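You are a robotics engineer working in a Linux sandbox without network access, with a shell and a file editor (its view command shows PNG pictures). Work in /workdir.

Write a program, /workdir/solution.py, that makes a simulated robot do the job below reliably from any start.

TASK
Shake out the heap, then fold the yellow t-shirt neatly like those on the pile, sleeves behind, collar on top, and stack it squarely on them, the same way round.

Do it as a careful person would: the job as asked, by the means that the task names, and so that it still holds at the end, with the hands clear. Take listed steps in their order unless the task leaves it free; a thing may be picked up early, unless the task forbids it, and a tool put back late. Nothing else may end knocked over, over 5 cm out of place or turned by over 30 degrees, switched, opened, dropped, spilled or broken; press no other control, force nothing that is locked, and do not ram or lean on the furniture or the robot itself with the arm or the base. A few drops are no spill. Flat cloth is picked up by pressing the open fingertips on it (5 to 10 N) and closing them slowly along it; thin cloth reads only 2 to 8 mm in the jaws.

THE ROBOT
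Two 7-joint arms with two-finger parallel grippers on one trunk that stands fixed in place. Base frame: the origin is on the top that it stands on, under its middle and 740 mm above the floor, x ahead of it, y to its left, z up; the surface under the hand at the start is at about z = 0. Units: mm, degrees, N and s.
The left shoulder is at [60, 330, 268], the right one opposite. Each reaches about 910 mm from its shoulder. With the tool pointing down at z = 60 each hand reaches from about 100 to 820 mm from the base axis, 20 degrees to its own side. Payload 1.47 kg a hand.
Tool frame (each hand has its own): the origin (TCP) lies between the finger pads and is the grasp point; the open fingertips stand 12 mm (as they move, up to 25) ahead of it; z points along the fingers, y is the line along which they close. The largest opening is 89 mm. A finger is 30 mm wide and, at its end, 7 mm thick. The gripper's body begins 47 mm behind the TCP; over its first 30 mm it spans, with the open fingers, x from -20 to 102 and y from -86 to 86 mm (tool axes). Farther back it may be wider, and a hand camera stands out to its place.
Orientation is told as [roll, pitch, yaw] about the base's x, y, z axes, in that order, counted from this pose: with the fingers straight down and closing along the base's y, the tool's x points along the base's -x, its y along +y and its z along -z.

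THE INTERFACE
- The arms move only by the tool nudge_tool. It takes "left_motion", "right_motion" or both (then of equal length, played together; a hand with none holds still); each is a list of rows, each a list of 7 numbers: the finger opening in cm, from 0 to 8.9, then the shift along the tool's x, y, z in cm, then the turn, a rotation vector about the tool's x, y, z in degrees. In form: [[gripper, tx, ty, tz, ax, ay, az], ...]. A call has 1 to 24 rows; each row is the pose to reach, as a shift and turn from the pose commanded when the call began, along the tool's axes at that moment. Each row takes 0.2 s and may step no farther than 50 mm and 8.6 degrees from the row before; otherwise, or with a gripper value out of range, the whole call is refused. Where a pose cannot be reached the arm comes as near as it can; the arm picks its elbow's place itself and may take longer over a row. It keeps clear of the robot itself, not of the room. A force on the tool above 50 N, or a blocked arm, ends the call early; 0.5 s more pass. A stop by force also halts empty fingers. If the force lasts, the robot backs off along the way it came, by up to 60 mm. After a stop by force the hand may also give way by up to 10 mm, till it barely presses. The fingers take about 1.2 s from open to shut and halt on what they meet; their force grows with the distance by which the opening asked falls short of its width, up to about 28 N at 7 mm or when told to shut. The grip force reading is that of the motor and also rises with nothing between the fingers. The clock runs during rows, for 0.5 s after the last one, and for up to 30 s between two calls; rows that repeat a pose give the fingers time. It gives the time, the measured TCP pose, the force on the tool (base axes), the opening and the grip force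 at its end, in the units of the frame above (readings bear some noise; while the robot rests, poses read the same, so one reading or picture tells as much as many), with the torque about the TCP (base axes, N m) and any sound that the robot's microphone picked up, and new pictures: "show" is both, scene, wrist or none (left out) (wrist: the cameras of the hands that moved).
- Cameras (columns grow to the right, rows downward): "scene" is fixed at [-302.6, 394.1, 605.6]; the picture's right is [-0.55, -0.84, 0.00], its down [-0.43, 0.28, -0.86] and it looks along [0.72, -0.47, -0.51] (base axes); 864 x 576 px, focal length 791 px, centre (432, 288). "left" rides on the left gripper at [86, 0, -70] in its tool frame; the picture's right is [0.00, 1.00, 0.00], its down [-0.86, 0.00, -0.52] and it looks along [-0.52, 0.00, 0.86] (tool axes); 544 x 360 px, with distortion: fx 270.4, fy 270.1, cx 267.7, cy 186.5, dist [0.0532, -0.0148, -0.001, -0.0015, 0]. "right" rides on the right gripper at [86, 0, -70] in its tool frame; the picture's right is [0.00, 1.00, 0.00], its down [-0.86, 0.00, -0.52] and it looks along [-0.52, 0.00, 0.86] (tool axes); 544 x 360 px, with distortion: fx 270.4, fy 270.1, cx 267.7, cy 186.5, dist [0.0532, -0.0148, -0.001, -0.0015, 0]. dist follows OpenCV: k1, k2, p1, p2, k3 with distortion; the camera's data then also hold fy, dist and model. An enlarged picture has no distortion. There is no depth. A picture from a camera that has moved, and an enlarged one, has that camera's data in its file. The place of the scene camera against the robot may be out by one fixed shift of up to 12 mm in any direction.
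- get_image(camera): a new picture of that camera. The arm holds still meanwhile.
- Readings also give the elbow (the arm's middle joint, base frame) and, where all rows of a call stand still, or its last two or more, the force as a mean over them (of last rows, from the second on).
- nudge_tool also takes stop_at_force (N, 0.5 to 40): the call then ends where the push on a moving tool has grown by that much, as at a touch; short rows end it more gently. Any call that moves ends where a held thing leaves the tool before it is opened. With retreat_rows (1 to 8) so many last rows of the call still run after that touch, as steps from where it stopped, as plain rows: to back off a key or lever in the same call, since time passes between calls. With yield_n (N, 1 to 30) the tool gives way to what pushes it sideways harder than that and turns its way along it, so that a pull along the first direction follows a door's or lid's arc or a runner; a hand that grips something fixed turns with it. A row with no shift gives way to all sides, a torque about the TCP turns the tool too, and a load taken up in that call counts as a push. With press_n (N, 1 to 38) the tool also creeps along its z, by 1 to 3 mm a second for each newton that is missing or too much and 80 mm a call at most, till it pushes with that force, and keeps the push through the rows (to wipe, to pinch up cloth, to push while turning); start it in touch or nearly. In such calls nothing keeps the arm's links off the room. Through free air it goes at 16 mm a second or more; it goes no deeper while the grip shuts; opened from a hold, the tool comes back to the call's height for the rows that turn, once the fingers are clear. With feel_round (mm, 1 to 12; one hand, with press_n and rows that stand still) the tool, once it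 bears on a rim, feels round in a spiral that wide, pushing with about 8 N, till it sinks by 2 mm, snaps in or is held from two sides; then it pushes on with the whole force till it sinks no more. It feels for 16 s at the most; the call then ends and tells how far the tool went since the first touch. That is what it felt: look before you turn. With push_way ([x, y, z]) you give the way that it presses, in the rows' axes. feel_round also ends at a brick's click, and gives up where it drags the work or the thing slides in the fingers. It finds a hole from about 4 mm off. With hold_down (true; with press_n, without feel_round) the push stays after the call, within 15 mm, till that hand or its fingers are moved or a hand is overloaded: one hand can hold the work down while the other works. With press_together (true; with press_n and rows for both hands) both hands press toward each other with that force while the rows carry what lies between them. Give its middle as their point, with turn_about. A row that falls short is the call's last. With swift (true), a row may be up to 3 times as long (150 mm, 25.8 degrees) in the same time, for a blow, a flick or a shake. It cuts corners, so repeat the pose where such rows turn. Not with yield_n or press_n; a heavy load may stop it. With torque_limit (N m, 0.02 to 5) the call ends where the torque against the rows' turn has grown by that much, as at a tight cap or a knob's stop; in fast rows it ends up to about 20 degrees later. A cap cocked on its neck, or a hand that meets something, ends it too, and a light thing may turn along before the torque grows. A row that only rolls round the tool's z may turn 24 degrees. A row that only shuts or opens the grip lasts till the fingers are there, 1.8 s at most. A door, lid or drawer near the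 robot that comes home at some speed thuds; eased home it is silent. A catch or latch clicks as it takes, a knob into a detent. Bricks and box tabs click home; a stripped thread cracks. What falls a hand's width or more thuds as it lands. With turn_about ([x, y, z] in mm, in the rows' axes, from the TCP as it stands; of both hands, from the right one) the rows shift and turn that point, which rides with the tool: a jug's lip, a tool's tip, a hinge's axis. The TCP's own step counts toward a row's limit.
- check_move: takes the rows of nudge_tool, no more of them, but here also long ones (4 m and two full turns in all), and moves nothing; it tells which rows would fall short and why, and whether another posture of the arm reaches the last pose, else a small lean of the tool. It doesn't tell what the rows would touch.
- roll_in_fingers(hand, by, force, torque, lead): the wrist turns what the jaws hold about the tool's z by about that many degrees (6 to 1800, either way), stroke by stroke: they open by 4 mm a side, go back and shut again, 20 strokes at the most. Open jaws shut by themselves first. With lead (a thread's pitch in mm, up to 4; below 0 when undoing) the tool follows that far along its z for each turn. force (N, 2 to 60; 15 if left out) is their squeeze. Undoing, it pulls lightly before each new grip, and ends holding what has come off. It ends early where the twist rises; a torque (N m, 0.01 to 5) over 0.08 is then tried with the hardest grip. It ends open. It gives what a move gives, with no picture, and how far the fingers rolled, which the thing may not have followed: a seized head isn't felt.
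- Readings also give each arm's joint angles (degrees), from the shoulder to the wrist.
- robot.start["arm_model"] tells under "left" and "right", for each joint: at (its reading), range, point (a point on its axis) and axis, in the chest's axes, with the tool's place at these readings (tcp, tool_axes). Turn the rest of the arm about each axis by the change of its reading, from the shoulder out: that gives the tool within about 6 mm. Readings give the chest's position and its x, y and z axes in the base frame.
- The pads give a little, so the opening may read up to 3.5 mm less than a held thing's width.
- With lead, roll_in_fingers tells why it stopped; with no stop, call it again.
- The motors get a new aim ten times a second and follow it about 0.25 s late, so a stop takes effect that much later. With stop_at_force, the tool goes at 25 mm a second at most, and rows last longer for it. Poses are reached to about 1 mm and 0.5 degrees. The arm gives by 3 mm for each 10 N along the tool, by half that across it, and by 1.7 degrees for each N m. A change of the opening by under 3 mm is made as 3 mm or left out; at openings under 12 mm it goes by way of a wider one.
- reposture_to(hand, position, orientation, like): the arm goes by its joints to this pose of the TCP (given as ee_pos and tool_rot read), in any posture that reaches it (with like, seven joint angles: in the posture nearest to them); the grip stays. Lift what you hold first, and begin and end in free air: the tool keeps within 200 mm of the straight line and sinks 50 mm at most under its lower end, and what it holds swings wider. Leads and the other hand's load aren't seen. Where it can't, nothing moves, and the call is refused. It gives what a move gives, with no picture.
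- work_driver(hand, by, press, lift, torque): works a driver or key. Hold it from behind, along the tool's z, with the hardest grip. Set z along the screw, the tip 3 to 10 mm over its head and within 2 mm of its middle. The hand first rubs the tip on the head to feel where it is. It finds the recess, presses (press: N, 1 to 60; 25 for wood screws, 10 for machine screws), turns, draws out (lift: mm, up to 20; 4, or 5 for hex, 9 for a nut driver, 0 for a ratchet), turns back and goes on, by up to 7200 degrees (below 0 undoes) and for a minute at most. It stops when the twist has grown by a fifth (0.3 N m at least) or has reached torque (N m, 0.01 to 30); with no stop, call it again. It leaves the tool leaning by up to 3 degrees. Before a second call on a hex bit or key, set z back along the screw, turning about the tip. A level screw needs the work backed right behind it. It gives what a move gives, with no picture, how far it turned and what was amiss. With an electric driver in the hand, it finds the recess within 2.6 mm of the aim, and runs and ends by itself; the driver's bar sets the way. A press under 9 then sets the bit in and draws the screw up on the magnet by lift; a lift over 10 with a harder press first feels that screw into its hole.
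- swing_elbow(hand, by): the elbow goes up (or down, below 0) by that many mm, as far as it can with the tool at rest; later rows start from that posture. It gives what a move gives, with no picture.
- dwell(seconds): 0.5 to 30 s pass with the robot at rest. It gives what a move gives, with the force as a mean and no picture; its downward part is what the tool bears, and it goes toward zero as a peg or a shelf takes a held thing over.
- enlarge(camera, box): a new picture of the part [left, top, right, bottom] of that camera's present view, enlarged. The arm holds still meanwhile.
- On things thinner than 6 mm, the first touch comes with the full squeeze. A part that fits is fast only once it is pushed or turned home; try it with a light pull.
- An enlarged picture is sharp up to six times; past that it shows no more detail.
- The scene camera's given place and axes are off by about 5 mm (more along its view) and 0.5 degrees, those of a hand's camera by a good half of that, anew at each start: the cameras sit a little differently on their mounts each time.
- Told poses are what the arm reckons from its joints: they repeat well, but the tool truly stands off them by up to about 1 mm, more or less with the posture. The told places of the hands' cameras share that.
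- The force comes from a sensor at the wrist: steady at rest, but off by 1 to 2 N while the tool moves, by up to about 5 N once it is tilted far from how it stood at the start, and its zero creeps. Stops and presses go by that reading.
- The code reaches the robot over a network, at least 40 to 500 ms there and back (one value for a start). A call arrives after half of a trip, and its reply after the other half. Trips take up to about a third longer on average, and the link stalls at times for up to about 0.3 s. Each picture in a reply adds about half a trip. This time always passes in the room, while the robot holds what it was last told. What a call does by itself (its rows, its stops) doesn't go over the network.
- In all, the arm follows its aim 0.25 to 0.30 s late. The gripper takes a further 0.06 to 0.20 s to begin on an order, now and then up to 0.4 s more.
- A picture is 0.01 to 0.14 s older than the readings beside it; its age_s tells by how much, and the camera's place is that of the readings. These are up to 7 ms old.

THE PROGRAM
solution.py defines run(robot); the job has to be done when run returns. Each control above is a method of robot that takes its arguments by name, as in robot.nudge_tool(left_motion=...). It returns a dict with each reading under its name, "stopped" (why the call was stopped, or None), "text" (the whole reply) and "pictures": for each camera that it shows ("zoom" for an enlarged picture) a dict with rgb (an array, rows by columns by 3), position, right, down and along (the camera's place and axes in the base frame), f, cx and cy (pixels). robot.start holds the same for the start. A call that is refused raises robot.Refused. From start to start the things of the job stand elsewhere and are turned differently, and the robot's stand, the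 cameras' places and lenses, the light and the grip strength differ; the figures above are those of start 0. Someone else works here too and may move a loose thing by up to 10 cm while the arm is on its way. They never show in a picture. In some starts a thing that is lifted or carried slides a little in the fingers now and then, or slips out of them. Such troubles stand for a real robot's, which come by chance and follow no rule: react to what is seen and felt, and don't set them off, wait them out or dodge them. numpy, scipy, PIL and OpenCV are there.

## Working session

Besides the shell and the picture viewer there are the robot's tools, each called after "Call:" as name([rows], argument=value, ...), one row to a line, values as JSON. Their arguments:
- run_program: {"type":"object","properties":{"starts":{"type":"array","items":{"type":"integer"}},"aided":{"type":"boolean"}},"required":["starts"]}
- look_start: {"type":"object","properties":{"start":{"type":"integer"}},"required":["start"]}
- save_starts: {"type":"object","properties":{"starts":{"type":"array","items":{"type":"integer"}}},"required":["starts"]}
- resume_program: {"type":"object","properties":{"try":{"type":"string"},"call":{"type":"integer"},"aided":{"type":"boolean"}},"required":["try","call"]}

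Start 0 reads:
time: 0.0
left_ee_pos: [398.1, 236.0, 265.4]
left_tool_rot: [0.0, -0.1, 0.0]
left_force: [0.0, 0.0, 0.0]
left_wrist_torque: [0.0, 0.0, 0.0]
left_width: 88.8
left_gripper_force: 0.0
left_joint angles: [80.1, -42.8, -49.8, 132.4, -31.8, 80.1, -134.8]
left_elbow: [70.0, 508.1, 505.8]
right_ee_pos: [450.1, -108.8, 267.3]
right_tool_rot: [0.0, 0.0, 0.0]
right_force: [0.0, 0.0, 0.0]
right_wrist_torque: [0.0, 0.0, 0.0]
right_width: 88.8
right_gripper_force: 0.0
right_joint angles: [30.0, -5.3, -0.4, 116.4, 0.0, 69.0, -150.4]
right_elbow: [82.1, -317.8, 565.1]
chest position: [-0.0, 0.0, 268.1]
chest axes: [[1.0, 0.0, 0.0], [0.0, 1.0, 0.0], [0.0, 0.0, 1.0]]
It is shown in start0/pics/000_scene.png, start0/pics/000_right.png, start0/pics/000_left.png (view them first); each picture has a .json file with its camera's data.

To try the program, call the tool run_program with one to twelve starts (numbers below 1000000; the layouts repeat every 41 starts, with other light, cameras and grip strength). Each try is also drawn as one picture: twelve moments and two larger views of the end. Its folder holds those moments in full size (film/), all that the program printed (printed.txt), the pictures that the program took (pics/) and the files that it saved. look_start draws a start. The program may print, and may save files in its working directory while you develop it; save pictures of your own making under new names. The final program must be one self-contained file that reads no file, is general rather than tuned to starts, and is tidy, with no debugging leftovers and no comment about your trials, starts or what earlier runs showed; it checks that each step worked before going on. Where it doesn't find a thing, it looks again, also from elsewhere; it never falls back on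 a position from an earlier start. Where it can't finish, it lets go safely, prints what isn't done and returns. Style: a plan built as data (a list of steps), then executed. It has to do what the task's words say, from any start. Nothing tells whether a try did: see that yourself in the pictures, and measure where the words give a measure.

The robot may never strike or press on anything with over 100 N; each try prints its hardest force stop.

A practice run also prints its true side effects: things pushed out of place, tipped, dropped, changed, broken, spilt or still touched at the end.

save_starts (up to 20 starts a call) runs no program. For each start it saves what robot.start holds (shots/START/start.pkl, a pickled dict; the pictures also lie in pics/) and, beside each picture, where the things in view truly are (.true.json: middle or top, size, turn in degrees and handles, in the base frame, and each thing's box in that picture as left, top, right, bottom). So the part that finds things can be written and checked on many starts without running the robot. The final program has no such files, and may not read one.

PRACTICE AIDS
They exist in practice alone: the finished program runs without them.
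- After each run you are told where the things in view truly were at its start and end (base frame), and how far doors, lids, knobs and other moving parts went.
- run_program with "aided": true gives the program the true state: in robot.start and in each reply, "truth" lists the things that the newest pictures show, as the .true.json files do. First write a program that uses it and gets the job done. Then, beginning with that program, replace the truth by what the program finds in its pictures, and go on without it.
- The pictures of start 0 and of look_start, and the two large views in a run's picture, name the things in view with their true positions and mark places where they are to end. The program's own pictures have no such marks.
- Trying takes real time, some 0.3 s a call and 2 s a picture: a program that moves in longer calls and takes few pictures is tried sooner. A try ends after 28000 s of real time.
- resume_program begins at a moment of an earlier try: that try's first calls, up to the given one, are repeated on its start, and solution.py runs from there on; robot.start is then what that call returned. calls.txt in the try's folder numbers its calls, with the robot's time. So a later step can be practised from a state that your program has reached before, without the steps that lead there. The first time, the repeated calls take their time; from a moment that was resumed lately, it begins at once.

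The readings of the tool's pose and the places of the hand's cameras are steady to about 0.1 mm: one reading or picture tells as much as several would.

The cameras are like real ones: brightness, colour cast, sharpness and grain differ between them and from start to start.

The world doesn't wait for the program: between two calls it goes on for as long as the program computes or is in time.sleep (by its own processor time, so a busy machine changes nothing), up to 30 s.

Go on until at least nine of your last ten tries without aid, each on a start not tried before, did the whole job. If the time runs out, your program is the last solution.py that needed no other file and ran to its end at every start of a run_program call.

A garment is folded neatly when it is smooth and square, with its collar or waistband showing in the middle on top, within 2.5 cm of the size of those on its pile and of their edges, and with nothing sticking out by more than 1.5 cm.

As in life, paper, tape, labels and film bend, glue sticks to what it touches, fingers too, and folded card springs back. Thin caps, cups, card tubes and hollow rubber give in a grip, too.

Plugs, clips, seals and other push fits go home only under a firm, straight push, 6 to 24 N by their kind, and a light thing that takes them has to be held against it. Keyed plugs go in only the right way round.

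```bash
cd /workdir; ls -laR . | head -50; cat start0/pics/*.json; nproc; free -g; python3 -V
```

```text
.:
total 16
drwxr-xr-x  4 agent agent 4096 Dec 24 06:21 .
drwxr-xr-x 22 root  root  4096 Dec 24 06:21 ..
drwxr-xr-x  2 agent agent 4096 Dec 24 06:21 pics
drwxr-xr-x  3 agent agent 4096 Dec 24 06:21 start0

./pics:
total 8
drwxr-xr-x 2 agent agent 4096 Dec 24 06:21 .
drwxr-xr-x 4 agent agent 4096 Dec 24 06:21 ..

./start0:
total 12
drwxr-xr-x 3 agent agent 4096 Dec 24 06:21 .
drwxr-xr-x 4 agent agent 4096 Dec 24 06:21 ..
drwxr-xr-x 2 agent agent 4096 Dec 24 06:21 pics

./start0/pics:
total 912
drwxr-xr-x 2 agent agent   4096 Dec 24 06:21 .
drwxr-xr-x 3 agent agent   4096 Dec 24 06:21 ..
-rw-r--r-- 1 agent agent    273 Jan  1  1970 000_left.json
-rw-r--r-- 1 agent agent 176061 Jan  1  1970 000_left.png
-rw-r--r-- 1 agent agent    273 Jan  1  1970 000_right.json
-rw-r--r-- 1 agent agent 215170 Jan  1  1970 000_right.png
-rw-r--r-- 1 agent agent    196 Jan  1  1970 000_scene.json
-rw-r--r-- 1 agent agent 519296 Jan  1  1970 000_scene.png
{"position": [312.1, 236.5, 334.9], "right": [-0.0002, 1.0, -0.0008], "down": [0.8556, 0.0006, 0.5176], "along": [0.5176, -0.0006, -0.8556], "f": 270.4, "cx": 267.7, "cy": 186.5, "fy": 270.1, "dist": [0.0532, -0.0148, -0.001, -0.0015, 0], "model": "radial", "age_s": 0.041}{"position": [364.0, -108.1, 336.1], "right": [0.0001, 1.0, -0.0009], "down": [0.8564, 0.0004, 0.5163], "along": [0.5163, -0.0008, -0.8564], "f": 270.4, "cx": 267.7, "cy": 186.5, "fy": 270.1, "dist": [0.0532, -0.0148, -0.001, -0.0015, 0], "model": "radial", "age_s": 0.017}{"position": [-302.6, 394.1, 605.6], "right": [-0.547, -0.8371, 0.0], "down": [-0.4291, 0.2804, -0.8586], "along": [0.7188, -0.4697, -0.5126], "f": 791.3, "cx": 432.0, "cy": 288.0, "age_s": 0.091}2
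               total        used        free      shared  buff/cache   available
Mem:               3           0           3           0           0           3
Swap:              0           0           0
Python 3.13.15
```

View /workdir/start0/pics/000_scene.png

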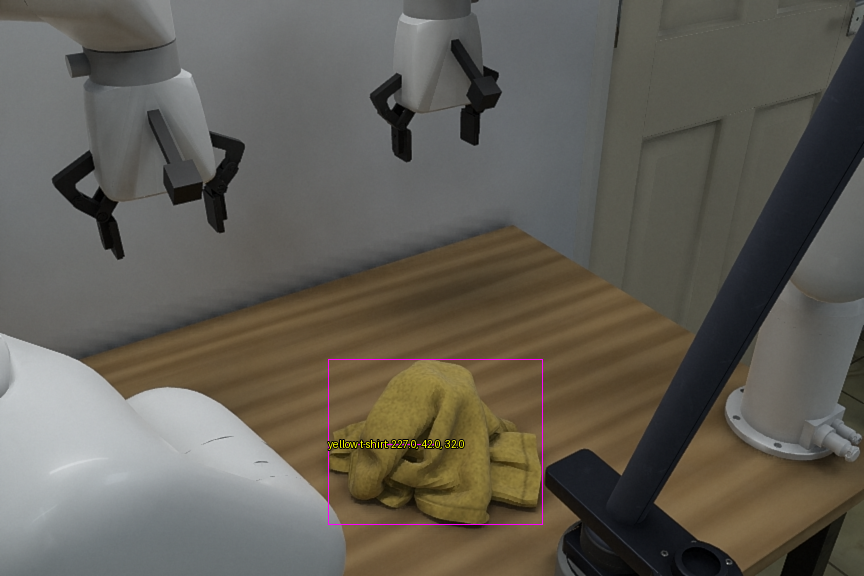

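View /workdir/start0/pics/000_right.png

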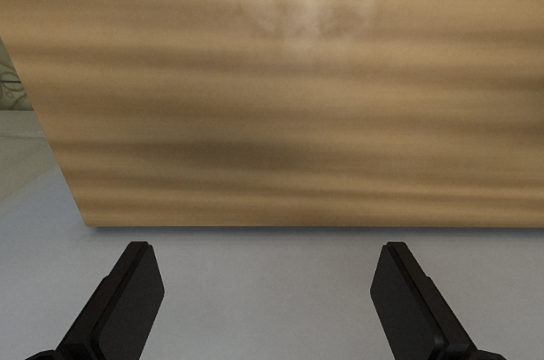

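View /workdir/start0/pics/000_left.png

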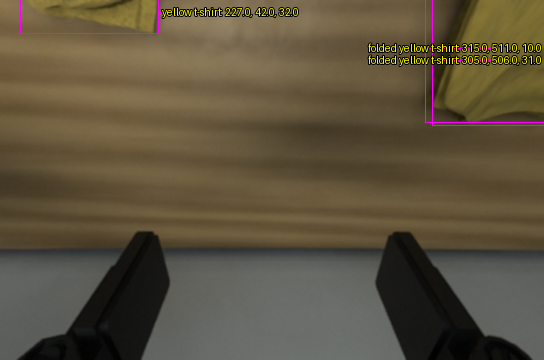

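Call:
save_starts(starts=[0,1,2,3,4,5,6,7,8,9,10,11,12,13,14,15,16,17,18,19])

```text
shots/0: start.pkl, pics/000_scene.true.json, pics/000_right.true.json, pics/000_left.true.json
shots/1: start.pkl, pics/000_scene.true.json, pics/000_right.true.json, pics/000_left.true.json
shots/2: start.pkl, pics/000_scene.true.json, pics/000_right.true.json, pics/000_left.true.json
shots/3: start.pkl, pics/000_scene.true.json, pics/000_right.true.json, pics/000_left.true.json
shots/4: start.pkl, pics/000_scene.true.json, pics/000_right.true.json, pics/000_left.true.json
shots/5: start.pkl, pics/000_scene.true.json, pics/000_right.true.json, pics/000_left.true.json
shots/6: start.pkl, pics/000_scene.true.json, pics/000_right.true.json, pics/000_left.true.json
shots/7: start.pkl, pics/000_scene.true.json, pics/000_right.true.json, pics/000_left.true.json
shots/8: start.pkl, pics/000_scene.true.json, pics/000_right.true.json, pics/000_left.true.json
shots/9: start.pkl, pics/000_scene.true.json, pics/000_right.true.json, pics/000_left.true.json
shots/10: start.pkl, pics/000_scene.true.json, pics/000_right.true.json, pics/000_left.true.json
shots/11: start.pkl, pics/000_scene.true.json, pics/000_right.true.json, pics/000_left.true.json
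shots/12: start.pkl, pics/000_scene.true.json, pics/000_right.true.json, pics/000_left.true.json
shots/13: start.pkl, pics/000_scene.true.json, pics/000_right.true.json, pics/000_left.true.json
shots/14: start.pkl, pics/000_scene.true.json, pics/000_right.true.json, pics/000_left.true.json
shots/15: start.pkl, pics/000_scene.true.json, pics/000_right.true.json, pics/000_left.true.json
shots/16: start.pkl, pics/000_scene.true.json, pics/000_right.true.json, pics/000_left.true.json
shots/17: start.pkl, pics/000_scene.true.json, pics/000_right.true.json, pics/000_left.true.json
shots/18: start.pkl, pics/000_scene.true.json, pics/000_right.true.json, pics/000_left.true.json
shots/19: start.pkl, pics/000_scene.true.json, pics/000_right.true.json, pics/000_left.true.json
```

Call:
look_start(start=1)

```text
time: 0.0
left_ee_pos: [386.4, 254.6, 291.9]
left_tool_rot: [0.0, -0.1, 0.0]
left_force: [0.0, 0.0, 0.0]
left_wrist_torque: [0.0, 0.0, 0.0]
left_width: 88.8
left_gripper_force: 0.0
left_joint angles: [79.7, -48.3, -46.8, 130.7, -33.1, 87.2, -133.9]
left_elbow: [62.9, 527.9, 489.9]
right_ee_pos: [387.1, -59.8, 337.0]
right_tool_rot: [0.0, 0.0, 0.0]
right_force: [0.0, 0.0, 0.0]
right_wrist_torque: [0.0, 0.0, 0.0]
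right_width: 88.8
right_gripper_force: 0.0
right_joint angles: [37.9, -10.7, 1.4, 110.4, 0.3, 80.2, -140.7]
right_elbow: [57.1, -330.8, 566.1]
chest position: [-0.1, 0.1, 268.0]
chest axes: [[1.0, 0.0, 0.0], [0.0, 1.0, 0.0], [0.0, 0.0, 1.0]]
pictures: runs/002_start1/pics/000_scene.png, runs/002_start1/pics/000_right.png, runs/002_start1/pics/000_left.png
```

Call:
save_starts(starts=[20,21,22,23,24,25,26,27,28,29,30])

```text
shots/20: start.pkl, pics/000_scene.true.json, pics/000_right.true.json, pics/000_left.true.json
shots/21: start.pkl, pics/000_scene.true.json, pics/000_right.true.json, pics/000_left.true.json
shots/22: start.pkl, pics/000_scene.true.json, pics/000_right.true.json, pics/000_left.true.json
shots/23: start.pkl, pics/000_scene.true.json, pics/000_right.true.json, pics/000_left.true.json
shots/24: start.pkl, pics/000_scene.true.json, pics/000_right.true.json, pics/000_left.true.json
shots/25: start.pkl, pics/000_scene.true.json, pics/000_right.true.json, pics/000_left.true.json
shots/26: start.pkl, pics/000_scene.true.json, pics/000_right.true.json, pics/000_left.true.json
shots/27: start.pkl, pics/000_scene.true.json, pics/000_right.true.json, pics/000_left.true.json
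shots/28: start.pkl, pics/000_scene.true.json, pics/000_right.true.json, pics/000_left.true.json
shots/29: start.pkl, pics/000_scene.true.json, pics/000_right.true.json, pics/000_left.true.json
shots/30: start.pkl, pics/000_scene.true.json, pics/000_right.true.json, pics/000_left.true.json
```

```bash
cd /workdir; ls shots/0/pics; cat shots/0/pics/*.true.json; python3 -c "
import pickle,pprint
d=pickle.load(open('shots/0/start.pkl','rb'))
for k,v in d.items():
    if k=='pictures':
        for c,p in v.items(): print(c,{a:(b.shape if a=='rgb' else b) for a,b in p.items()})
    else: print(k,v)
"; pip list 2>/dev/null; which gcc g++ cc clang
```

```text
000_left.json
000_left.png
000_left.true.json
000_right.json
000_right.png
000_right.true.json
000_scene.json
000_scene.png
000_scene.true.json
{"time_s": 0.0, "things": [{"name": "yellow t-shirt", "centre": [227.0, 42.0, 32.0], "corners": [[110.0, -6.0, 8.0], [183.0, -56.0, 2.0], [327.0, 113.0, 4.0], [278.0, 143.0, 4.0]], "top_z": 111.0, "own_corners": [[223.0, 121.0, 1.0], [232.0, 49.0, 1.0], [129.0, -7.0, 1.0], [304.0, 97.0, 1.0]], "lies_open": 0.2, "neck": [205.0, -42.0, 5.0], "box": [20, -5, 158, 33]}, {"name": "folded yellow t-shirt", "centre": [305.0, 506.0, 31.0], "size": [189.0, 229.0, 21.0], "yaw": -88.0, "tilt": 0, "foot_top_z": [21.0, 42.0], "box": [432, -5, 557, 125]}, {"name": "folded yellow t-shirt", "centre": [315.0, 511.0, 10.0], "size": [189.0, 229.0, 21.0], "yaw": -91.0, "tilt": 0, "foot_top_z": [-2.0, 22.0], "box": [425, -5, 557, 122]}]}{"time_s": 0.0, "things": [{"name": "yellow t-shirt", "centre": [227.0, 42.0, 32.0], "corners": [[110.0, -6.0, 8.0], [183.0, -56.0, 2.0], [327.0, 113.0, 4.0], [278.0, 143.0, 4.0]], "top_z": 111.0, "own_corners": [[223.0, 121.0, 1.0], [232.0, 49.0, 1.0], [129.0, -7.0, 1.0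], [304.0, 97.0, 1.0]], "lies_open": 0.2, "neck": [205.0, -42.0, 5.0]}, {"name": "folded yellow t-shirt", "centre": [305.0, 506.0, 31.0], "size": [189.0, 229.0, 21.0], "yaw": -88.0, "tilt": 0, "foot_top_z": [21.0, 42.0]}, {"name": "folded yellow t-shirt", "centre": [315.0, 511.0, 10.0], "size": [189.0, 229.0, 21.0], "yaw": -91.0, "tilt": 0, "foot_top_z": [-2.0, 22.0]}]}{"time_s": 0.0, "things": [{"name": "yellow t-shirt", "centre": [227.0, 42.0, 32.0], "corners": [[110.0, -6.0, 8.0], [183.0, -56.0, 2.0], [327.0, 113.0, 4.0], [278.0, 143.0, 4.0]], "top_z": 111.0, "own_corners": [[223.0, 121.0, 1.0], [232.0, 49.0, 1.0], [129.0, -7.0, 1.0], [304.0, 97.0, 1.0]], "lies_open": 0.2, "neck": [205.0, -42.0, 5.0], "box": [328, 359, 542, 524]}, {"name": "folded yellow t-shirt", "centre": [305.0, 506.0, 31.0], "size": [189.0, 229.0, 21.0], "yaw": -88.0, "tilt": 0, "foot_top_z": [21.0, 42.0]}, {"name": "folded yellow t-shirt", "centre": [315.0, 511.0, 10.0], "size": [189.0, 229.0, 21.0], "yaw": -91.0, "tilt": 0, "foot_top_z": [-2.0, 22.0]}]}stopped None
text time: 0.0
left_ee_pos: [398.1, 236.0, 265.4]
left_tool_rot: [0.0, -0.1, 0.0]
left_force: [0.0, 0.0, 0.0]
left_wrist_torque: [0.0, 0.0, 0.0]
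left_width: 88.8
left_gripper_force: 0.0
left_joint angles: [80.1, -42.8, -49.8, 132.4, -31.8, 80.1, -134.8]
left_elbow: [70.0, 508.1, 505.8]
right_ee_pos: [450.1, -108.8, 267.3]
right_tool_rot: [0.0, 0.0, 0.0]
right_force: [0.0, 0.0, 0.0]
right_wrist_torque: [0.0, 0.0, 0.0]
right_width: 88.8
right_gripper_force: 0.0
right_joint angles: [30.0, -5.3, -0.4, 116.4, 0.0, 69.0, -150.4]
right_elbow: [82.1, -317.8, 565.1]
chest position: [-0.0, 0.0, 268.1]
chest axes: [[1.0, 0.0, 0.0], [0.0, 1.0, 0.0], [0.0, 0.0, 1.0]]
time 0.0
left_ee_pos [398.1, 236.0, 265.4]
left_tool_rot [0.0, -0.1, 0.0]
left_force [0.0, 0.0, 0.0]
left_wrist_torque [0.0, 0.0, 0.0]
left_width 88.8
left_gripper_force 0.0
left_joint angles [80.1, -42.8, -49.8, 132.4, -31.8, 80.1, -134.8]
left_elbow [70.0, 508.1, 505.8]
right_ee_pos [450.1, -108.8, 267.3]
right_tool_rot [0.0, 0.0, 0.0]
right_force [0.0, 0.0, 0.0]
right_wrist_torque [0.0, 0.0, 0.0]
right_width 88.8
right_gripper_force 0.0
right_joint angles [30.0, -5.3, -0.4, 116.4, 0.0, 69.0, -150.4]
right_elbow [82.1, -317.8, 565.1]
chest position [-0.0, 0.0, 268.1]
chest axes [[1.0, 0.0, 0.0], [0.0, 1.0, 0.0], [0.0, 0.0, 1.0]]
scene {'position': array([-302.6,  394.1,  605.6]), 'right': array([-0.547 , -0.8371,  0.    ]), 'down': array([-0.4291,  0.2804, -0.8586]), 'along': array([ 0.7188, -0.4697, -0.5126]), 'f': 791.3, 'cx': 432.0, 'cy': 288.0, 'age_s': 0.091, 'rgb': (576, 864, 3)}
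right {'position': array([ 364. , -108.1,  336.1]), 'right': array([ 1.e-04,  1.e+00, -9.e-04]), 'down': array([8.564e-01, 4.000e-04, 5.163e-01]), 'along': array([ 5.163e-01, -8.000e-04, -8.564e-01]), 'f': 270.4, 'cx': 267.7, 'cy': 186.5, 'fy': 270.1, 'dist': array([ 0.0532, -0.0148, -0.001 , -0.0015,  0.    ]), 'model': 'radial', 'age_s': 0.017, 'rgb': (360, 544, 3)}
left {'position': array([312.1, 236.5, 334.9]), 'right': array([-2.e-04,  1.e+00, -8.e-04]), 'down': array([8.556e-01, 6.000e-04, 5.176e-01]), 'along': array([ 5.176e-01, -6.000e-04, -8.556e-01]), 'f': 270.4, 'cx': 267.7, 'cy': 186.5, 'fy': 270.1, 'dist': array([ 0.0532, -0.0148, -0.001 , -0.0015,  0.    ]), 'model': 'radial', 'age_s': 0.041, 'rgb': (360, 544, 3)}
arm_model {'left': {'at': [80.09, -42.76, -49.8, 132.43, -31.83, 80.06, -134.78], 'range': [[-175.0, 175.0], [-116.0, 118.0], [-175.0, 175.0], [-3.0, 181.0], [-175.0, 175.0], [-95.0, 178.0], [-175.0, 175.0]], 'point': [[60.0, 330.0, 0.0], [60.0, 330.0, 0.0], [25.8, 525.9, 215.2], [69.5, 508.3, 238.2], [344.3, 289.7, 244.2], [344.3, 289.7, 244.2], [398.0, 235.8, 147.2]], 'axis': [[0.0, 0.0, -1.0], [0.9851, 0.1721, 0.0], [0.1168, -0.6687, -0.7343], [0.5393, 0.6635, -0.5185], [-0.6944, 0.6988, 0.172], [0.7095, 0.7047, 0.0012], [-0.0013, -0.0003, 1.0]], 'slides': [False, False, False, False, False, False, False], 'tcp': [398.2, 235.9, -2.6], 'tool_axes': [[-1.0, -0.0004, -0.0013], [-0.0004, 1.0, 0.0003], [0.0013, 0.0003, -1.0]]}, 'right': {'at': [29.96, -5.34, -0.36, 116.38, -0.04, 68.97, -150.37], 'range': [[-175.0, 175.0], [-116.0, 118.0], [-175.0, 175.0], [-3.0, 181.0], [-175.0, 175.0], [-95.0, 178.0], [-175.0, 175.0]], 'point': [[60.0, -330.0, 0.0], [60.0, -330.0, 0.0], [36.4, -343.6, 291.8], [81.8, -317.8, 296.7], [384.0, -146.2, 246.0], [384.0,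 -146.2, 246.0], [450.0, -108.6, 149.0]], 'axis': [[0.0, 0.0, 1.0], [-0.4993, 0.8664, 0.0], [-0.0807, -0.0465, 0.9957], [-0.4939, 0.8695, 0.0006], [0.8115, 0.4611, -0.359], [-0.4941, 0.8694, -0.0001], [-0.0001, -0.0002, -1.0]], 'slides': [False, False, False, False, False, False, False], 'tcp': [450.0, -108.7, -0.8], 'tool_axes': [[-1.0, 0.0003, 0.0001], [0.0003, 1.0, -0.0002], [-0.0001, -0.0002, -1.0]]}}which: no gcc in (/usr/local/sbin:/usr/local/bin:/usr/sbin:/usr/bin:/sbin:/bin)
which: no g++ in (/usr/local/sbin:/usr/local/bin:/usr/sbin:/usr/bin:/sbin:/bin)
which: no cc in (/usr/local/sbin:/usr/local/bin:/usr/sbin:/usr/bin:/sbin:/bin)
which: no clang in (/usr/local/sbin:/usr/local/bin:/usr/sbin:/usr/bin:/sbin:/bin)
```

```bash
cd /workdir; python3 -c "
import pickle,json
import numpy as np
from PIL import Image, ImageDraw
for s in range(31):
    d=pickle.load(open(f'shots/{s}/start.pkl','rb'))
    t=json.load(open(f'shots/{s}/pics/000_scene.true.json'))
    print(s,d['left_ee_pos'],d['right_ee_pos'],d['pictures']['scene']['position'],d['pictures']['scene']['along'],d['pictures']['scene']['f'])
    for th in t['things']:
        print('    ',{k:v for k,v in th.items() if k not in('corners','own_corners','box')})
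for b in range(3):
    im=Image.new('RGB',(4*480,3*(320+160)))
    for i in range(12):
        s=b*12+i
        if s>30: break
        d=pickle.load(open(f'shots/{s}/start.pkl','rb'))
        x,y=(i%4)*480,(i//4)*480
        im.paste(Image.fromarray(d['pictures']['scene']['rgb']).resize((480,320)),(x,y))
        im.paste(Image.fromarray(d['pictures']['left']['rgb']).resize((240,160)),(x,y+320))
        im.paste(Image.fromarray(d['pictures']['right']['rgb']).resize((240,160)),(x+240,y+320))
        ImageDraw.Draw(im).text((x+5,y+5),str(s),fill='red')
    im.save(f'pics/starts{b}.jpg',quality=90)
"; python3 -c "
import importlib.metadata as m
print([(d.name,d.version) for d in m.distributions()])"
```

```text
0 [398.1, 236.0, 265.4] [450.1, -108.8, 267.3] [-302.6  394.1  605.6] [ 0.7188 -0.4697 -0.5126] 791.3
     {'name': 'yellow t-shirt', 'centre': [227.0, 42.0, 32.0], 'top_z': 111.0, 'lies_open': 0.2, 'neck': [205.0, -42.0, 5.0]}
     {'name': 'folded yellow t-shirt', 'centre': [305.0, 506.0, 31.0], 'size': [189.0, 229.0, 21.0], 'yaw': -88.0, 'tilt': 0, 'foot_top_z': [21.0, 42.0]}
     {'name': 'folded yellow t-shirt', 'centre': [315.0, 511.0, 10.0], 'size': [189.0, 229.0, 21.0], 'yaw': -91.0, 'tilt': 0, 'foot_top_z': [-2.0, 22.0]}
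1 [386.4, 254.6, 291.9] [387.1, -59.8, 337.0] [-115.5  542.5  703.2] [ 0.4478 -0.6626 -0.6003] 791.3
     {'name': 'yellow t-shirt', 'centre': [209.0, 48.0, 32.0], 'top_z': 111.0, 'lies_open': 0.21, 'neck': [231.0, 132.0, 5.0]}
     {'name': 'folded yellow t-shirt', 'centre': [318.0, 484.0, 31.0], 'size': [189.0, 229.0, 21.0], 'yaw': -64.0, 'tilt': 0, 'foot_top_z': [21.0, 42.0]}
     {'name': 'folded yellow t-shirt', 'centre': [325.0, 489.0, 10.0], 'size': [189.0, 229.0, 21.0], 'yaw': -66.0, 'tilt': 0, 'foot_top_z': [-2.0, 22.0]}
2 [365.8, 283.3, 339.0] [452.0, -98.7, 279.9] [-151.2  483.7  738.8] [ 0.5097 -0.5705 -0.644 ] 791.3
     {'name': 'yellow t-shirt', 'centre': [209.0, 48.0, 32.0], 'top_z': 111.0, 'lies_open': 0.21, 'neck': [231.0, 132.0, 5.0]}
     {'name': 'folded yellow t-shirt', 'centre': [351.0, 521.0, 31.0], 'size': [189.0, 229.0, 21.0], 'yaw': -123.0, 'tilt': 0, 'foot_top_z': [21.0, 42.0]}
     {'name': 'folded yellow t-shirt', 'centre': [359.0, 523.0, 10.0], 'size': [189.0, 229.0, 21.0], 'yaw': -126.0, 'tilt': 0, 'foot_top_z': [-2.0, 22.0]}
3 [395.6, 240.4, 274.5] [373.0, -119.7, 303.0] [ -92.4 -408.5  673.1] [ 0.3292  0.7127 -0.6195] 791.3
     {'name': 'yellow t-shirt', 'centre': [227.0, 42.0, 32.0], 'top_z': 111.0, 'lies_open': 0.2, 'neck': [205.0, -42.0, 5.0]}
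     {'name': 'folded yellow t-shirt', 'centre': [350.0, 562.0, 31.0], 'size': [189.0, 229.0, 21.0], 'yaw': -105.0, 'tilt': 0, 'foot_top_z': [21.0, 42.0]}
     {'name': 'folded yellow t-shirt', 'centre': [359.0, 562.0, 10.0], 'size': [189.0, 229.0, 21.0], 'yaw': -107.0, 'tilt': 0, 'foot_top_z': [-2.0, 22.0]}
4 [422.6, 188.3, 314.8] [431.3, -167.4, 271.5] [622.1 -95.7 804.5] [-0.5721  0.2946 -0.7654] 791.3
     {'name': 'yellow t-shirt', 'centre': [223.0, 8.0, 32.0], 'top_z': 111.0, 'lies_open': 0.2, 'neck': [245.0, 92.0, 5.0]}
5 [315.8, 231.9, 372.1] [384.7, -74.4, 319.4] [-31.  457.4 779.7] [ 0.2388 -0.6417 -0.7288] 791.3
     {'name': 'yellow t-shirt', 'centre': [209.0, 48.0, 32.0], 'top_z': 111.0, 'lies_open': 0.21, 'neck': [231.0, 132.0, 5.0]}
6 [399.1, 233.2, 302.5] [386.5, -64.2, 281.0] [-183.9  516.5  627.4] [ 0.5542 -0.6356 -0.5374] 791.3
     {'name': 'yellow t-shirt', 'centre': [227.0, 42.0, 32.0], 'top_z': 111.0, 'lies_open': 0.2, 'neck': [205.0, -42.0, 5.0]}
     {'name': 'folded yellow t-shirt', 'centre': [288.0, 511.0, 31.0], 'size': [189.0, 229.0, 21.0], 'yaw': -63.0, 'tilt': 0, 'foot_top_z': [21.0, 42.0]}
     {'name': 'folded yellow t-shirt', 'centre': [295.0, 516.0, 10.0], 'size': [189.0, 229.0, 21.0], 'yaw': -66.0, 'tilt': 0, 'foot_top_z': [-2.0, 22.0]}
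7 [335.3, 202.5, 365.1] [459.1, -58.1, 271.9] [-106.7  436.1  742.7] [ 0.4331 -0.5776 -0.692 ] 791.3
     {'name': 'yellow t-shirt', 'centre': [209.0, 48.0, 32.0], 'top_z': 111.0, 'lies_open': 0.21, 'neck': [231.0, 132.0, 5.0]}
     {'name': 'folded yellow t-shirt', 'centre': [279.0, 479.0, 31.0], 'size': [189.0, 229.0, 21.0], 'yaw': -108.0, 'tilt': 0, 'foot_top_z': [21.0, 42.0]}
8 [406.6, 221.4, 313.3] [363.8, -145.3, 308.0] [613.7 -13.6 806.7] [-0.6015  0.1285 -0.7884] 791.3
     {'name': 'yellow t-shirt', 'centre': [241.0, 2.0, 32.0], 'top_z': 111.0, 'lies_open': 0.21, 'neck': [219.0, -82.0, 5.0]}
9 [420.2, 194.1, 272.8] [355.8, -164.0, 337.2] [ 821.5 -141.   548.9] [-0.841   0.2769 -0.4648] 791.3
     {'name': 'yellow t-shirt', 'centre': [241.0, 2.0, 32.0], 'top_z': 111.0, 'lies_open': 0.21, 'neck': [219.0, -82.0, 5.0]}
10 [367.4, 135.3, 350.2] [374.4, -114.3, 308.6] [785.2 -72.7 552.4] [-0.8552  0.1646 -0.4915] 791.3
     {'name': 'yellow t-shirt', 'centre': [241.0, 2.0, 32.0], 'top_z': 111.0, 'lies_open': 0.21, 'neck': [219.0, -82.0, 5.0]}
11 [386.7, 60.7, 309.6] [393.1, -242.9, 279.4] [636.4 -42.2 748.4] [-0.6606 -0.111  -0.7425] 791.3
     {'name': 'yellow t-shirt', 'centre': [241.0, -48.0, 32.0], 'top_z': 111.0, 'lies_open': 0.21, 'neck': [219.0, -132.0, 5.0]}
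12 [383.9, 258.3, 365.5] [453.0, -92.6, 281.1] [-165.3  471.6  705.5] [ 0.5474 -0.5652 -0.6171] 791.3
     {'name': 'yellow t-shirt', 'centre': [227.0, 42.0, 32.0], 'top_z': 111.0, 'lies_open': 0.2, 'neck': [205.0, -42.0, 5.0]}
     {'name': 'folded yellow t-shirt', 'centre': [386.0, 494.0, 31.0], 'size': [189.0, 229.0, 21.0], 'yaw': -123.0, 'tilt': 0, 'foot_top_z': [21.0, 42.0]}
     {'name': 'folded yellow t-shirt', 'centre': [394.0, 496.0, 10.0], 'size': [189.0, 229.0, 21.0], 'yaw': -125.0, 'tilt': 0, 'foot_top_z': [-2.0, 22.0]}
13 [379.8, 264.3, 345.4] [388.1, -53.7, 343.4] [-331.7  463.1  574.2] [ 0.7312 -0.5191 -0.4425] 791.3
     {'name': 'yellow t-shirt', 'centre': [227.0, 42.0, 32.0], 'top_z': 111.0, 'lies_open': 0.2, 'neck': [205.0, -42.0, 5.0]}
     {'name': 'folded yellow t-shirt', 'centre': [341.0, 509.0, 31.0], 'size': [189.0, 229.0, 21.0], 'yaw': -112.0, 'tilt': 0, 'foot_top_z': [21.0, 42.0]}
     {'name': 'folded yellow t-shirt', 'centre': [350.0, 513.0, 10.0], 'size': [189.0, 229.0, 21.0], 'yaw': -115.0, 'tilt': 0, 'foot_top_z': [-2.0, 22.0]}
14 [390.1, 345.9, 327.4] [378.5, -101.6, 309.2] [-294.3  547.   633.8] [ 0.6624 -0.5599 -0.4977] 791.3
     {'name': 'yellow t-shirt', 'centre': [209.0, 48.0, 32.0], 'top_z': 111.0, 'lies_open': 0.21, 'neck': [231.0, 132.0, 5.0]}
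     {'name': 'folded yellow t-shirt', 'centre': [298.0, 502.0, 31.0], 'size': [189.0, 229.0, 21.0], 'yaw': -90.0, 'tilt': 0, 'foot_top_z': [21.0, 42.0]}
     {'name': 'folded yellow t-shirt', 'centre': [308.0, 505.0, 10.0], 'size': [189.0, 229.0, 21.0], 'yaw': -92.0, 'tilt': 0, 'foot_top_z': [-2.0, 22.0]}
15 [396.7, 239.4, 291.6] [460.4, -47.2, 352.4] [-147.5  469.7  755.2] [ 0.5012 -0.5813 -0.641 ] 791.3
     {'name': 'yellow t-shirt', 'centre': [209.0, 48.0, 32.0], 'top_z': 111.0, 'lies_open': 0.21, 'neck': [231.0, 132.0, 5.0]}
     {'name': 'folded yellow t-shirt', 'centre': [366.0, 510.0, 31.0], 'size': [189.0, 229.0, 21.0], 'yaw': -111.0, 'tilt': 0, 'foot_top_z': [21.0, 42.0]}
     {'name': 'folded yellow t-shirt', 'centre': [375.0, 514.0, 10.0], 'size': [189.0, 229.0, 21.0], 'yaw': -113.0, 'tilt': 0, 'foot_top_z': [-2.0, 22.0]}
16 [454.3, 200.0, 305.4] [434.6, -158.9, 296.3] [810.2 196.4 627.7] [-0.7811 -0.3274 -0.5316] 791.3
     {'name': 'yellow t-shirt', 'centre': [241.0, 2.0, 32.0], 'top_z': 111.0, 'lies_open': 0.21, 'neck': [219.0, -82.0, 5.0]}
17 [380.2, 94.1, 288.4] [396.2, -239.2, 287.5] [ 782.2 -258.2  556.1] [-0.8092  0.3412 -0.4782] 791.3
     {'name': 'yellow t-shirt', 'centre': [241.0, -48.0, 32.0], 'top_z': 111.0, 'lies_open': 0.21, 'neck': [219.0, -132.0, 5.0]}
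     {'name': 'folded yellow t-shirt', 'centre': [176.0, -502.0, 31.0], 'size': [189.0, 229.0, 21.0], 'yaw': 94.0, 'tilt': 0, 'foot_top_z': [21.0, 42.0]}
     {'name': 'folded yellow t-shirt', 'centre': [163.0, -509.0, 10.0], 'size': [189.0, 229.0, 21.0], 'yaw': 91.0, 'tilt': 0, 'foot_top_z': [-2.0, 22.0]}
18 [368.5, 132.2, 323.5] [373.4, -118.8, 307.8] [623.3 -10.6 735.5] [-0.6913  0.0461 -0.7211] 791.3
     {'name': 'yellow t-shirt', 'centre': [223.0, 8.0, 32.0], 'top_z': 111.0, 'lies_open': 0.2, 'neck': [245.0, 92.0, 5.0]}
19 [424.7, 256.1, 262.6] [382.9, -80.5, 331.0] [-158.6  471.7  696.6] [ 0.4118 -0.6752 -0.612 ] 791.3
     {'name': 'yellow t-shirt', 'centre': [227.0, 42.0, 32.0], 'top_z': 111.0, 'lies_open': 0.2, 'neck': [205.0, -42.0, 5.0]}
     {'name': 'folded yellow t-shirt', 'centre': [361.0, 521.0, 31.0], 'size': [189.0, 229.0, 21.0], 'yaw': -86.0, 'tilt': 0, 'foot_top_z': [21.0, 42.0]}
     {'name': 'folded yellow t-shirt', 'centre': [373.0, 528.0, 10.0], 'size': [189.0, 229.0, 21.0], 'yaw': -89.0, 'tilt': 0, 'foot_top_z': [-2.0, 22.0]}
20 [365.4, 284.2, 363.4] [379.6, -96.2, 317.1] [ 30.6 538.  783.8] [ 0.1567 -0.6968 -0.7   ] 791.3
     {'name': 'yellow t-shirt', 'centre': [227.0, 42.0, 32.0], 'top_z': 111.0, 'lies_open': 0.2, 'neck': [205.0, -42.0, 5.0]}
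     {'name': 'folded yellow t-shirt', 'centre': [368.0, 482.0, 31.0], 'size': [189.0, 229.0, 21.0], 'yaw': -85.0, 'tilt': 0, 'foot_top_z': [21.0, 42.0]}
     {'name': 'folded yellow t-shirt', 'centre': [380.0, 490.0, 10.0], 'size': [189.0, 229.0, 21.0], 'yaw': -87.0, 'tilt': 0, 'foot_top_z': [-2.0, 22.0]}
21 [404.3, 330.5, 300.7] [381.0, -91.4, 347.6] [ 396.  -472.2  624.9] [-0.4199  0.6932 -0.5858] 791.3
     {'name': 'yellow t-shirt', 'centre': [209.0, 48.0, 32.0], 'top_z': 111.0, 'lies_open': 0.21, 'neck': [231.0, 132.0, 5.0]}
     {'name': 'folded yellow t-shirt', 'centre': [289.0, 501.0, 31.0], 'size': [189.0, 229.0, 21.0], 'yaw': -117.0, 'tilt': 0, 'foot_top_z': [21.0, 42.0]}
     {'name': 'folded yellow t-shirt', 'centre': [298.0, 505.0, 10.0], 'size': [189.0, 229.0, 21.0], 'yaw': -120.0, 'tilt': 0, 'foot_top_z': [-2.0, 22.0]}
22 [408.5, 217.7, 322.4] [386.7, -61.5, 338.4] [-248.4  419.6  653. ] [ 0.6532 -0.5155 -0.5546] 791.3
     {'name': 'yellow t-shirt', 'centre': [227.0, 42.0, 32.0], 'top_z': 111.0, 'lies_open': 0.2, 'neck': [205.0, -42.0, 5.0]}
     {'name': 'folded yellow t-shirt', 'centre': [348.0, 547.0, 31.0], 'size': [189.0, 229.0, 21.0], 'yaw': -114.0, 'tilt': 0, 'foot_top_z': [21.0, 42.0]}
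23 [385.3, 70.1, 316.0] [341.9, -191.0, 361.8] [ 666.  -206.5  690.2] [-0.6865  0.3057 -0.6598] 791.3
     {'name': 'yellow t-shirt', 'centre': [241.0, -48.0, 32.0], 'top_z': 111.0, 'lies_open': 0.21, 'neck': [219.0, -132.0, 5.0]}
24 [384.2, 257.9, 316.4] [389.3, -45.0, 316.9] [  29.2 -285.5  788.4] [ 0.1685  0.608  -0.7758] 791.3
     {'name': 'yellow t-shirt', 'centre': [209.0, 48.0, 32.0], 'top_z': 111.0, 'lies_open': 0.21, 'neck': [231.0, 132.0, 5.0]}
     {'name': 'folded yellow t-shirt', 'centre': [302.0, 549.0, 31.0], 'size': [189.0, 229.0, 21.0], 'yaw': -76.0, 'tilt': 0, 'foot_top_z': [21.0, 42.0]}
     {'name': 'folded yellow t-shirt', 'centre': [312.0, 561.0, 10.0], 'size': [189.0, 229.0, 21.0], 'yaw': -79.0, 'tilt': 0, 'foot_top_z': [-2.0, 22.0]}
25 [382.5, 260.0, 325.5] [387.4, -54.1, 295.8] [-190.8  542.4  627. ] [ 0.5571 -0.6445 -0.5236] 791.3
     {'name': 'yellow t-shirt', 'centre': [227.0, 42.0, 32.0], 'top_z': 111.0, 'lies_open': 0.2, 'neck': [205.0, -42.0, 5.0]}
     {'name': 'folded yellow t-shirt', 'centre': [311.0, 483.0, 31.0], 'size': [189.0, 229.0, 21.0], 'yaw': -72.0, 'tilt': 0, 'foot_top_z': [21.0, 42.0]}
     {'name': 'folded yellow t-shirt', 'centre': [320.0, 494.0, 10.0], 'size': [189.0, 229.0, 21.0], 'yaw': -74.0, 'tilt': 0, 'foot_top_z': [-2.0, 22.0]}
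26 [369.1, 131.0, 362.7] [429.1, -171.8, 276.6] [ -69.7 -391.4  757.4] [ 0.4502  0.5773 -0.6812] 791.3
     {'name': 'yellow t-shirt', 'centre': [223.0, 8.0, 32.0], 'top_z': 111.0, 'lies_open': 0.2, 'neck': [245.0, 92.0, 5.0]}
27 [426.6, 180.1, 289.5] [423.1, -186.8, 266.3] [740.2 114.5 694.8] [-0.7241 -0.2313 -0.6497] 791.3
     {'name': 'yellow t-shirt', 'centre': [241.0, 2.0, 32.0], 'top_z': 111.0, 'lies_open': 0.21, 'neck': [219.0, -82.0, 5.0]}
28 [414.9, 204.2, 291.3] [438.2, -149.2, 289.1] [700.2  -9.7 753.4] [-0.689   0.077  -0.7207] 791.3
     {'name': 'yellow t-shirt', 'centre': [223.0, 8.0, 32.0], 'top_z': 111.0, 'lies_open': 0.2, 'neck': [245.0, 92.0, 5.0]}
29 [350.6, 173.8, 368.8] [375.2, -112.4, 325.0] [783.2  54.9 578. ] [-0.8601 -0.0453 -0.5081] 791.3
     {'name': 'yellow t-shirt', 'centre': [223.0, 8.0, 32.0], 'top_z': 111.0, 'lies_open': 0.2, 'neck': [245.0, 92.0, 5.0]}
30 [374.4, 115.3, 359.6] [340.4, -193.5, 354.4] [618.7  98.4 768.3] [-0.597  -0.2882 -0.7487] 791.3
     {'name': 'yellow t-shirt', 'centre': [241.0, -48.0, 32.0], 'top_z': 111.0, 'lies_open': 0.21, 'neck': [219.0, -132.0, 5.0]}
[('opencv-python-headless', '4.12.0.88'), ('PyOpenGL', '3.1.10'), ('scipy', '1.16.1'), ('pillow', '12.3.0'), ('fsspec', '2024.12.0'), ('numpy', '2.3.5'), ('absl-py', '2.2.2'), ('glfw', '2.10.0'), ('mujoco', '3.10.0'), ('etils', '1.12.0'), ('typing_extensions', '4.15.0'), ('importlib_resources', '6.4.4'), ('zipp', '3.21.0')]
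```

View /workdir/pics/starts0.jpg

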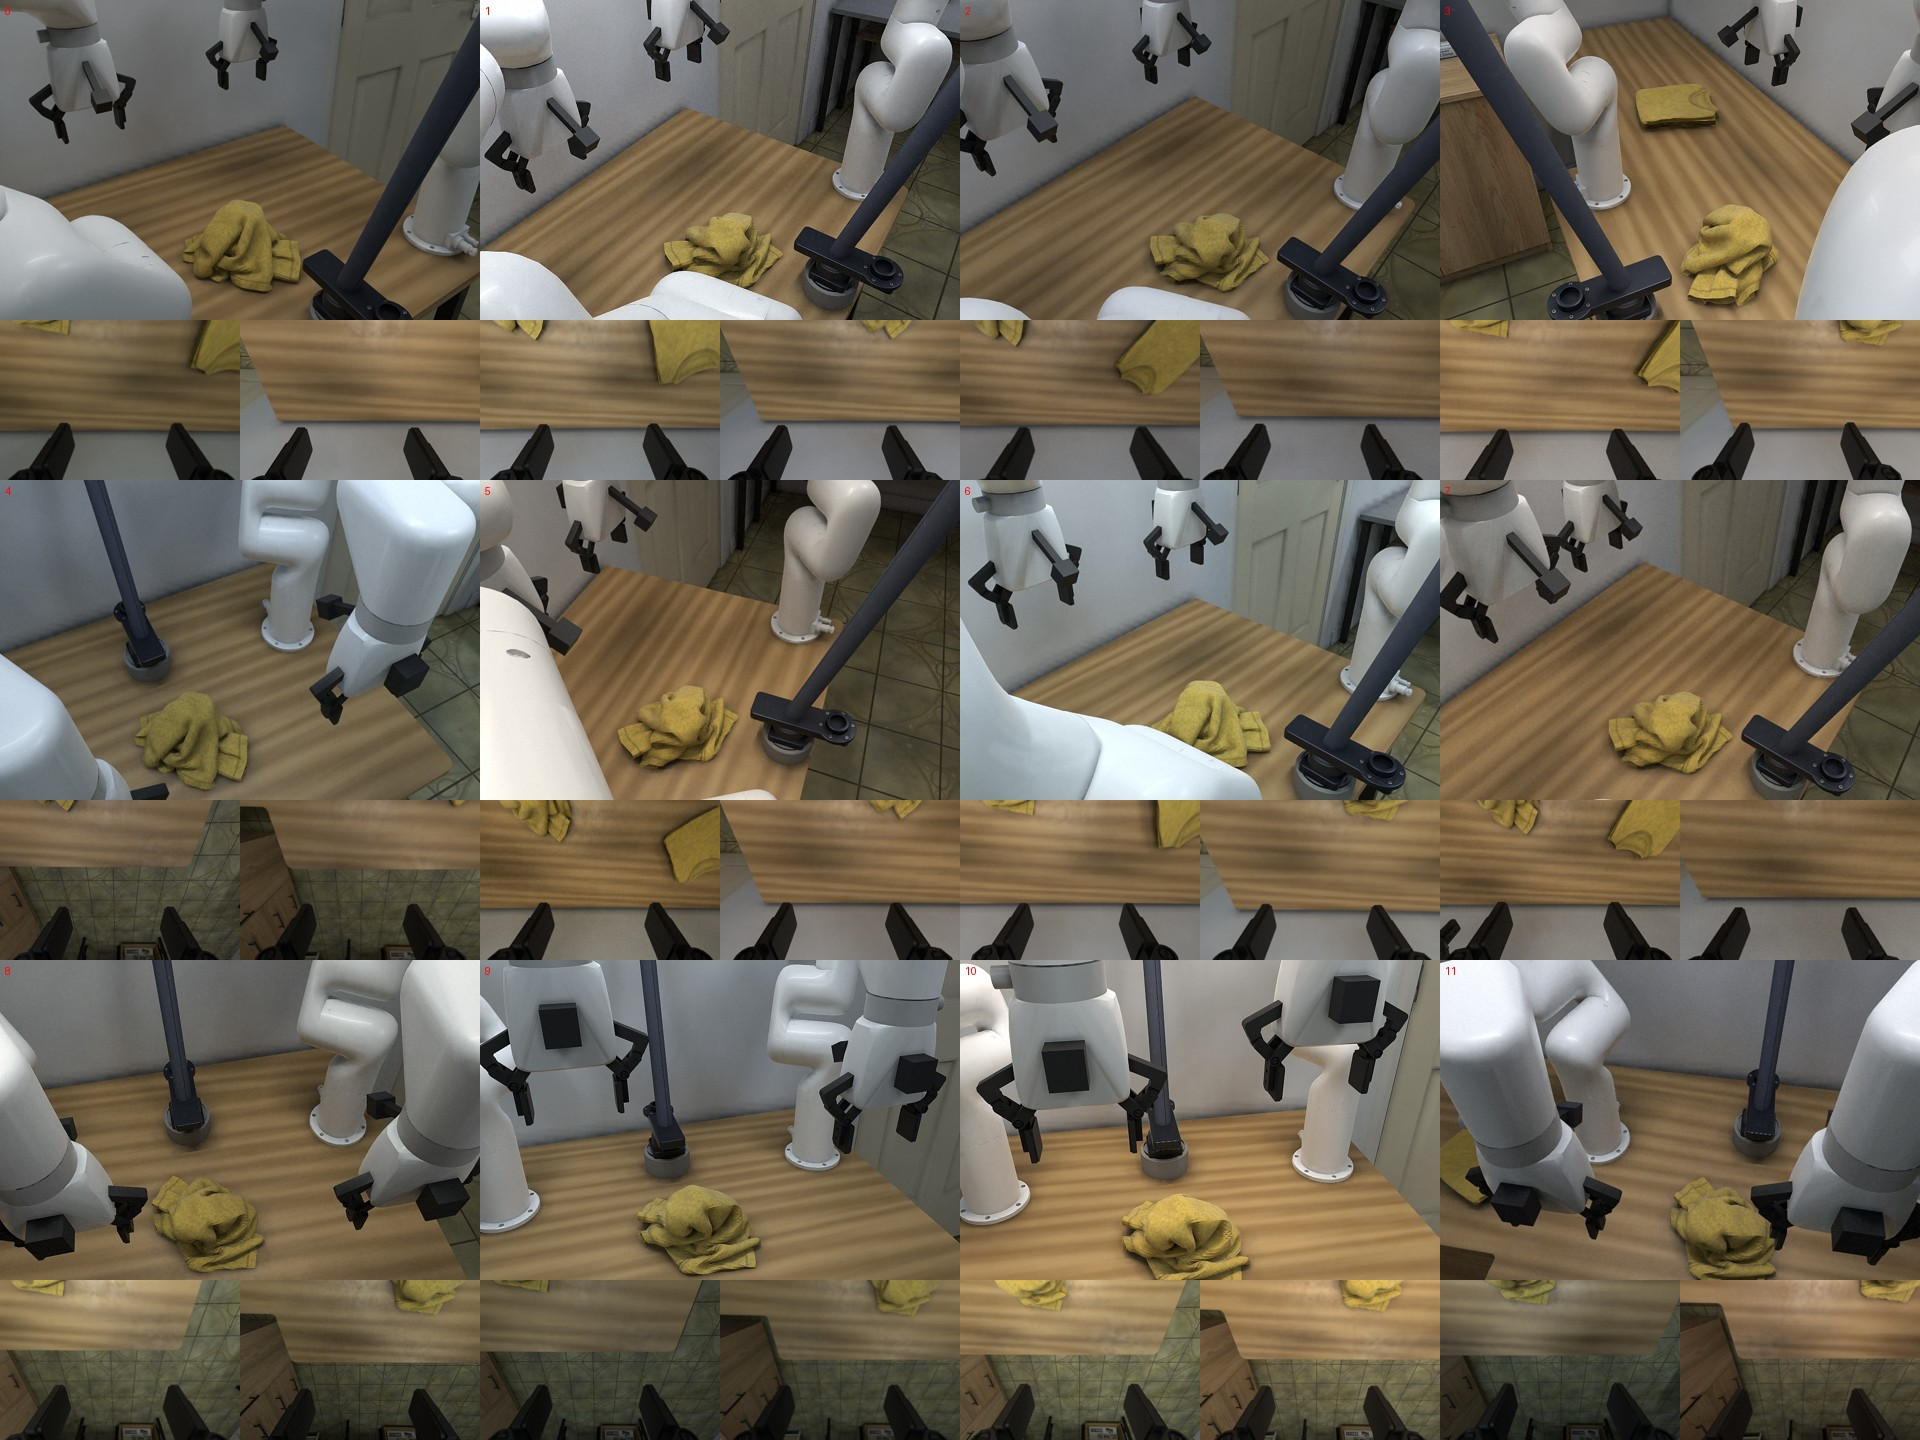

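```bash
mkdir -p /workdir/dev; cd /workdir; cat > dev/base0.py <<'EOF'
import time, os, pickle
import numpy as np, cv2
from scipy.spatial.transform import Rotation as Rot, Slerp
R0=np.diag([-1.,1,-1])
def rpy(r=0,p=0,y=0): return Rot.from_euler('xyz',[r,p,y],degrees=True).as_matrix()@R0
def to_rpy(R): return Rot.from_matrix(R@R0).as_euler('xyz',degrees=True)
HANDS=('left','right')
class Bot:
    def __init__(s,robot):
        s.r=robot; s.last=robot.start; s.g={h:min(8.9,robot.start[h+'_width']/10) for h in HANDS}
        for h in HANDS:
            if s.g[h]<2: s.g[h]=0
        s.n=0; s.t0=time.time()
    def pos(s,h): return np.array(s.last[h+'_ee_pos'],float)
    def R(s,h): return rpy(*s.last[h+'_tool_rot'])
    def log(s,tag=''):
        d=s.last
        print(f"[{time.time()-s.t0:.0f}s t={d['time']}] {tag} stop={d['stopped']}",*[f"| {h[0]} {d[h+'_ee_pos']} {d[h+'_tool_rot']} F{d[h+'_force']} w{d[h+'_width']}" for h in HANDS],flush=True)
    def play(s,tr,tag='',**kw):
        n=len(next(iter(tr.values())))
        for i in range(0,n,24):
            a={}
            for h,t in tr.items():
                p0,Q=s.pos(h),s.R(h); rows=[]
                for p,R,g in t[i:i+24]:
                    rows.append([float(g),*(Q.T@(p-p0)/10).tolist(),*Rot.from_matrix(Q.T@R).as_rotvec(degrees=True).tolist()])
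                a[h+'_motion']=rows; s.g[h]=rows[-1][0]
            s.last=s.r.nudge_tool(**a,**kw); s.log(tag)
            if s.last['stopped']: break
        return s.last
    def go(s,step=45,ang=8,tag='',hold=0,**kw):
        goals={h:kw.pop(h) for h in HANDS if h in kw}
        goals={h:(g if isinstance(g,list) else [g]) for h,g in goals.items()}
        cur={h:(s.pos(h),s.R(h),s.g[h]) for h in goals}; tr={h:[] for h in goals}
        for k in range(len(next(iter(goals.values())))):
            n=1; nx={}
            for h in goals:
                p,R,g=(list(goals[h][k])+[None,None])[:3]
                p=cur[h][0] if p is None else np.array(p,float); R=cur[h][1] if R is None else R; g=cur[h][2] if g is None else g
                nx[h]=(p,R,g)
                n=max(n,int(np.ceil(np.linalg.norm(p-cur[h][0])/step)),int(np.ceil(np.degrees(Rot.from_matrix(cur[h][1].T@R).magnitude())/ang)))
            for h in goals:
                rv=Rot.from_matrix(cur[h][1].T@nx[h][1]).as_rotvec()
                for i in range(1,n+1):
                    tr[h].append((cur[h][0]+(nx[h][0]-cur[h][0])*i/n,cur[h][1]@Rot.from_rotvec(rv*i/n).as_matrix(),nx[h][2]))
            cur=nx
        for h in tr: tr[h]+=[tr[h][-1]]*hold
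        return s.play(tr,tag,**kw)
    def pic(s,cam,box=None):
        d=s.r.get_image(camera=cam) if box is None else s.r.enlarge(camera=cam,box=box)
        p=d['pictures'][cam if box is None else 'zoom']
        s.n+=1
        return p
EOF
cat dev/base0.py > solution.py; cat >> solution.py <<'EOF'
def run(robot):
    print(os.getcwd(), os.listdir('.'), os.cpu_count())
    b=Bot(robot)
    side=1 if robot.start['pictures']['scene']['position'][0]<300 else -1
    h='left' if side>0 else 'right'; o='right' if side>0 else 'left'
    b.go(**{o:((350,-side*350,350),)})
    b.go(**{h:((330,side*40,350),rpy(0,31,0))})
    b.pic(h); p=b.pic(h,[136,90,408,270]); print(p['rgb'].shape,{k:v for k,v in p.items() if k!='rgb'}); b.log()
    p=b.pic(h,[0,0,544,360]); print(p['rgb'].shape,{k:v for k,v in p.items() if k!='rgb'}); b.log()
    b.go(**{h:((400,side*40,550),rpy(0,31,0))})
    b.pic(h)
    b.go(**{h:((400,side*500,400),rpy(0,31,0))})
    b.pic(h); b.pic(h,[136,60,408,240])
    b.go(**{h:((380,side*500,200),rpy(0,31,0))})
    b.pic(h,[0,0,544,360])
    b.pic('scene'); print(b.last['text'])
EOF
```

```text
(no output)
```

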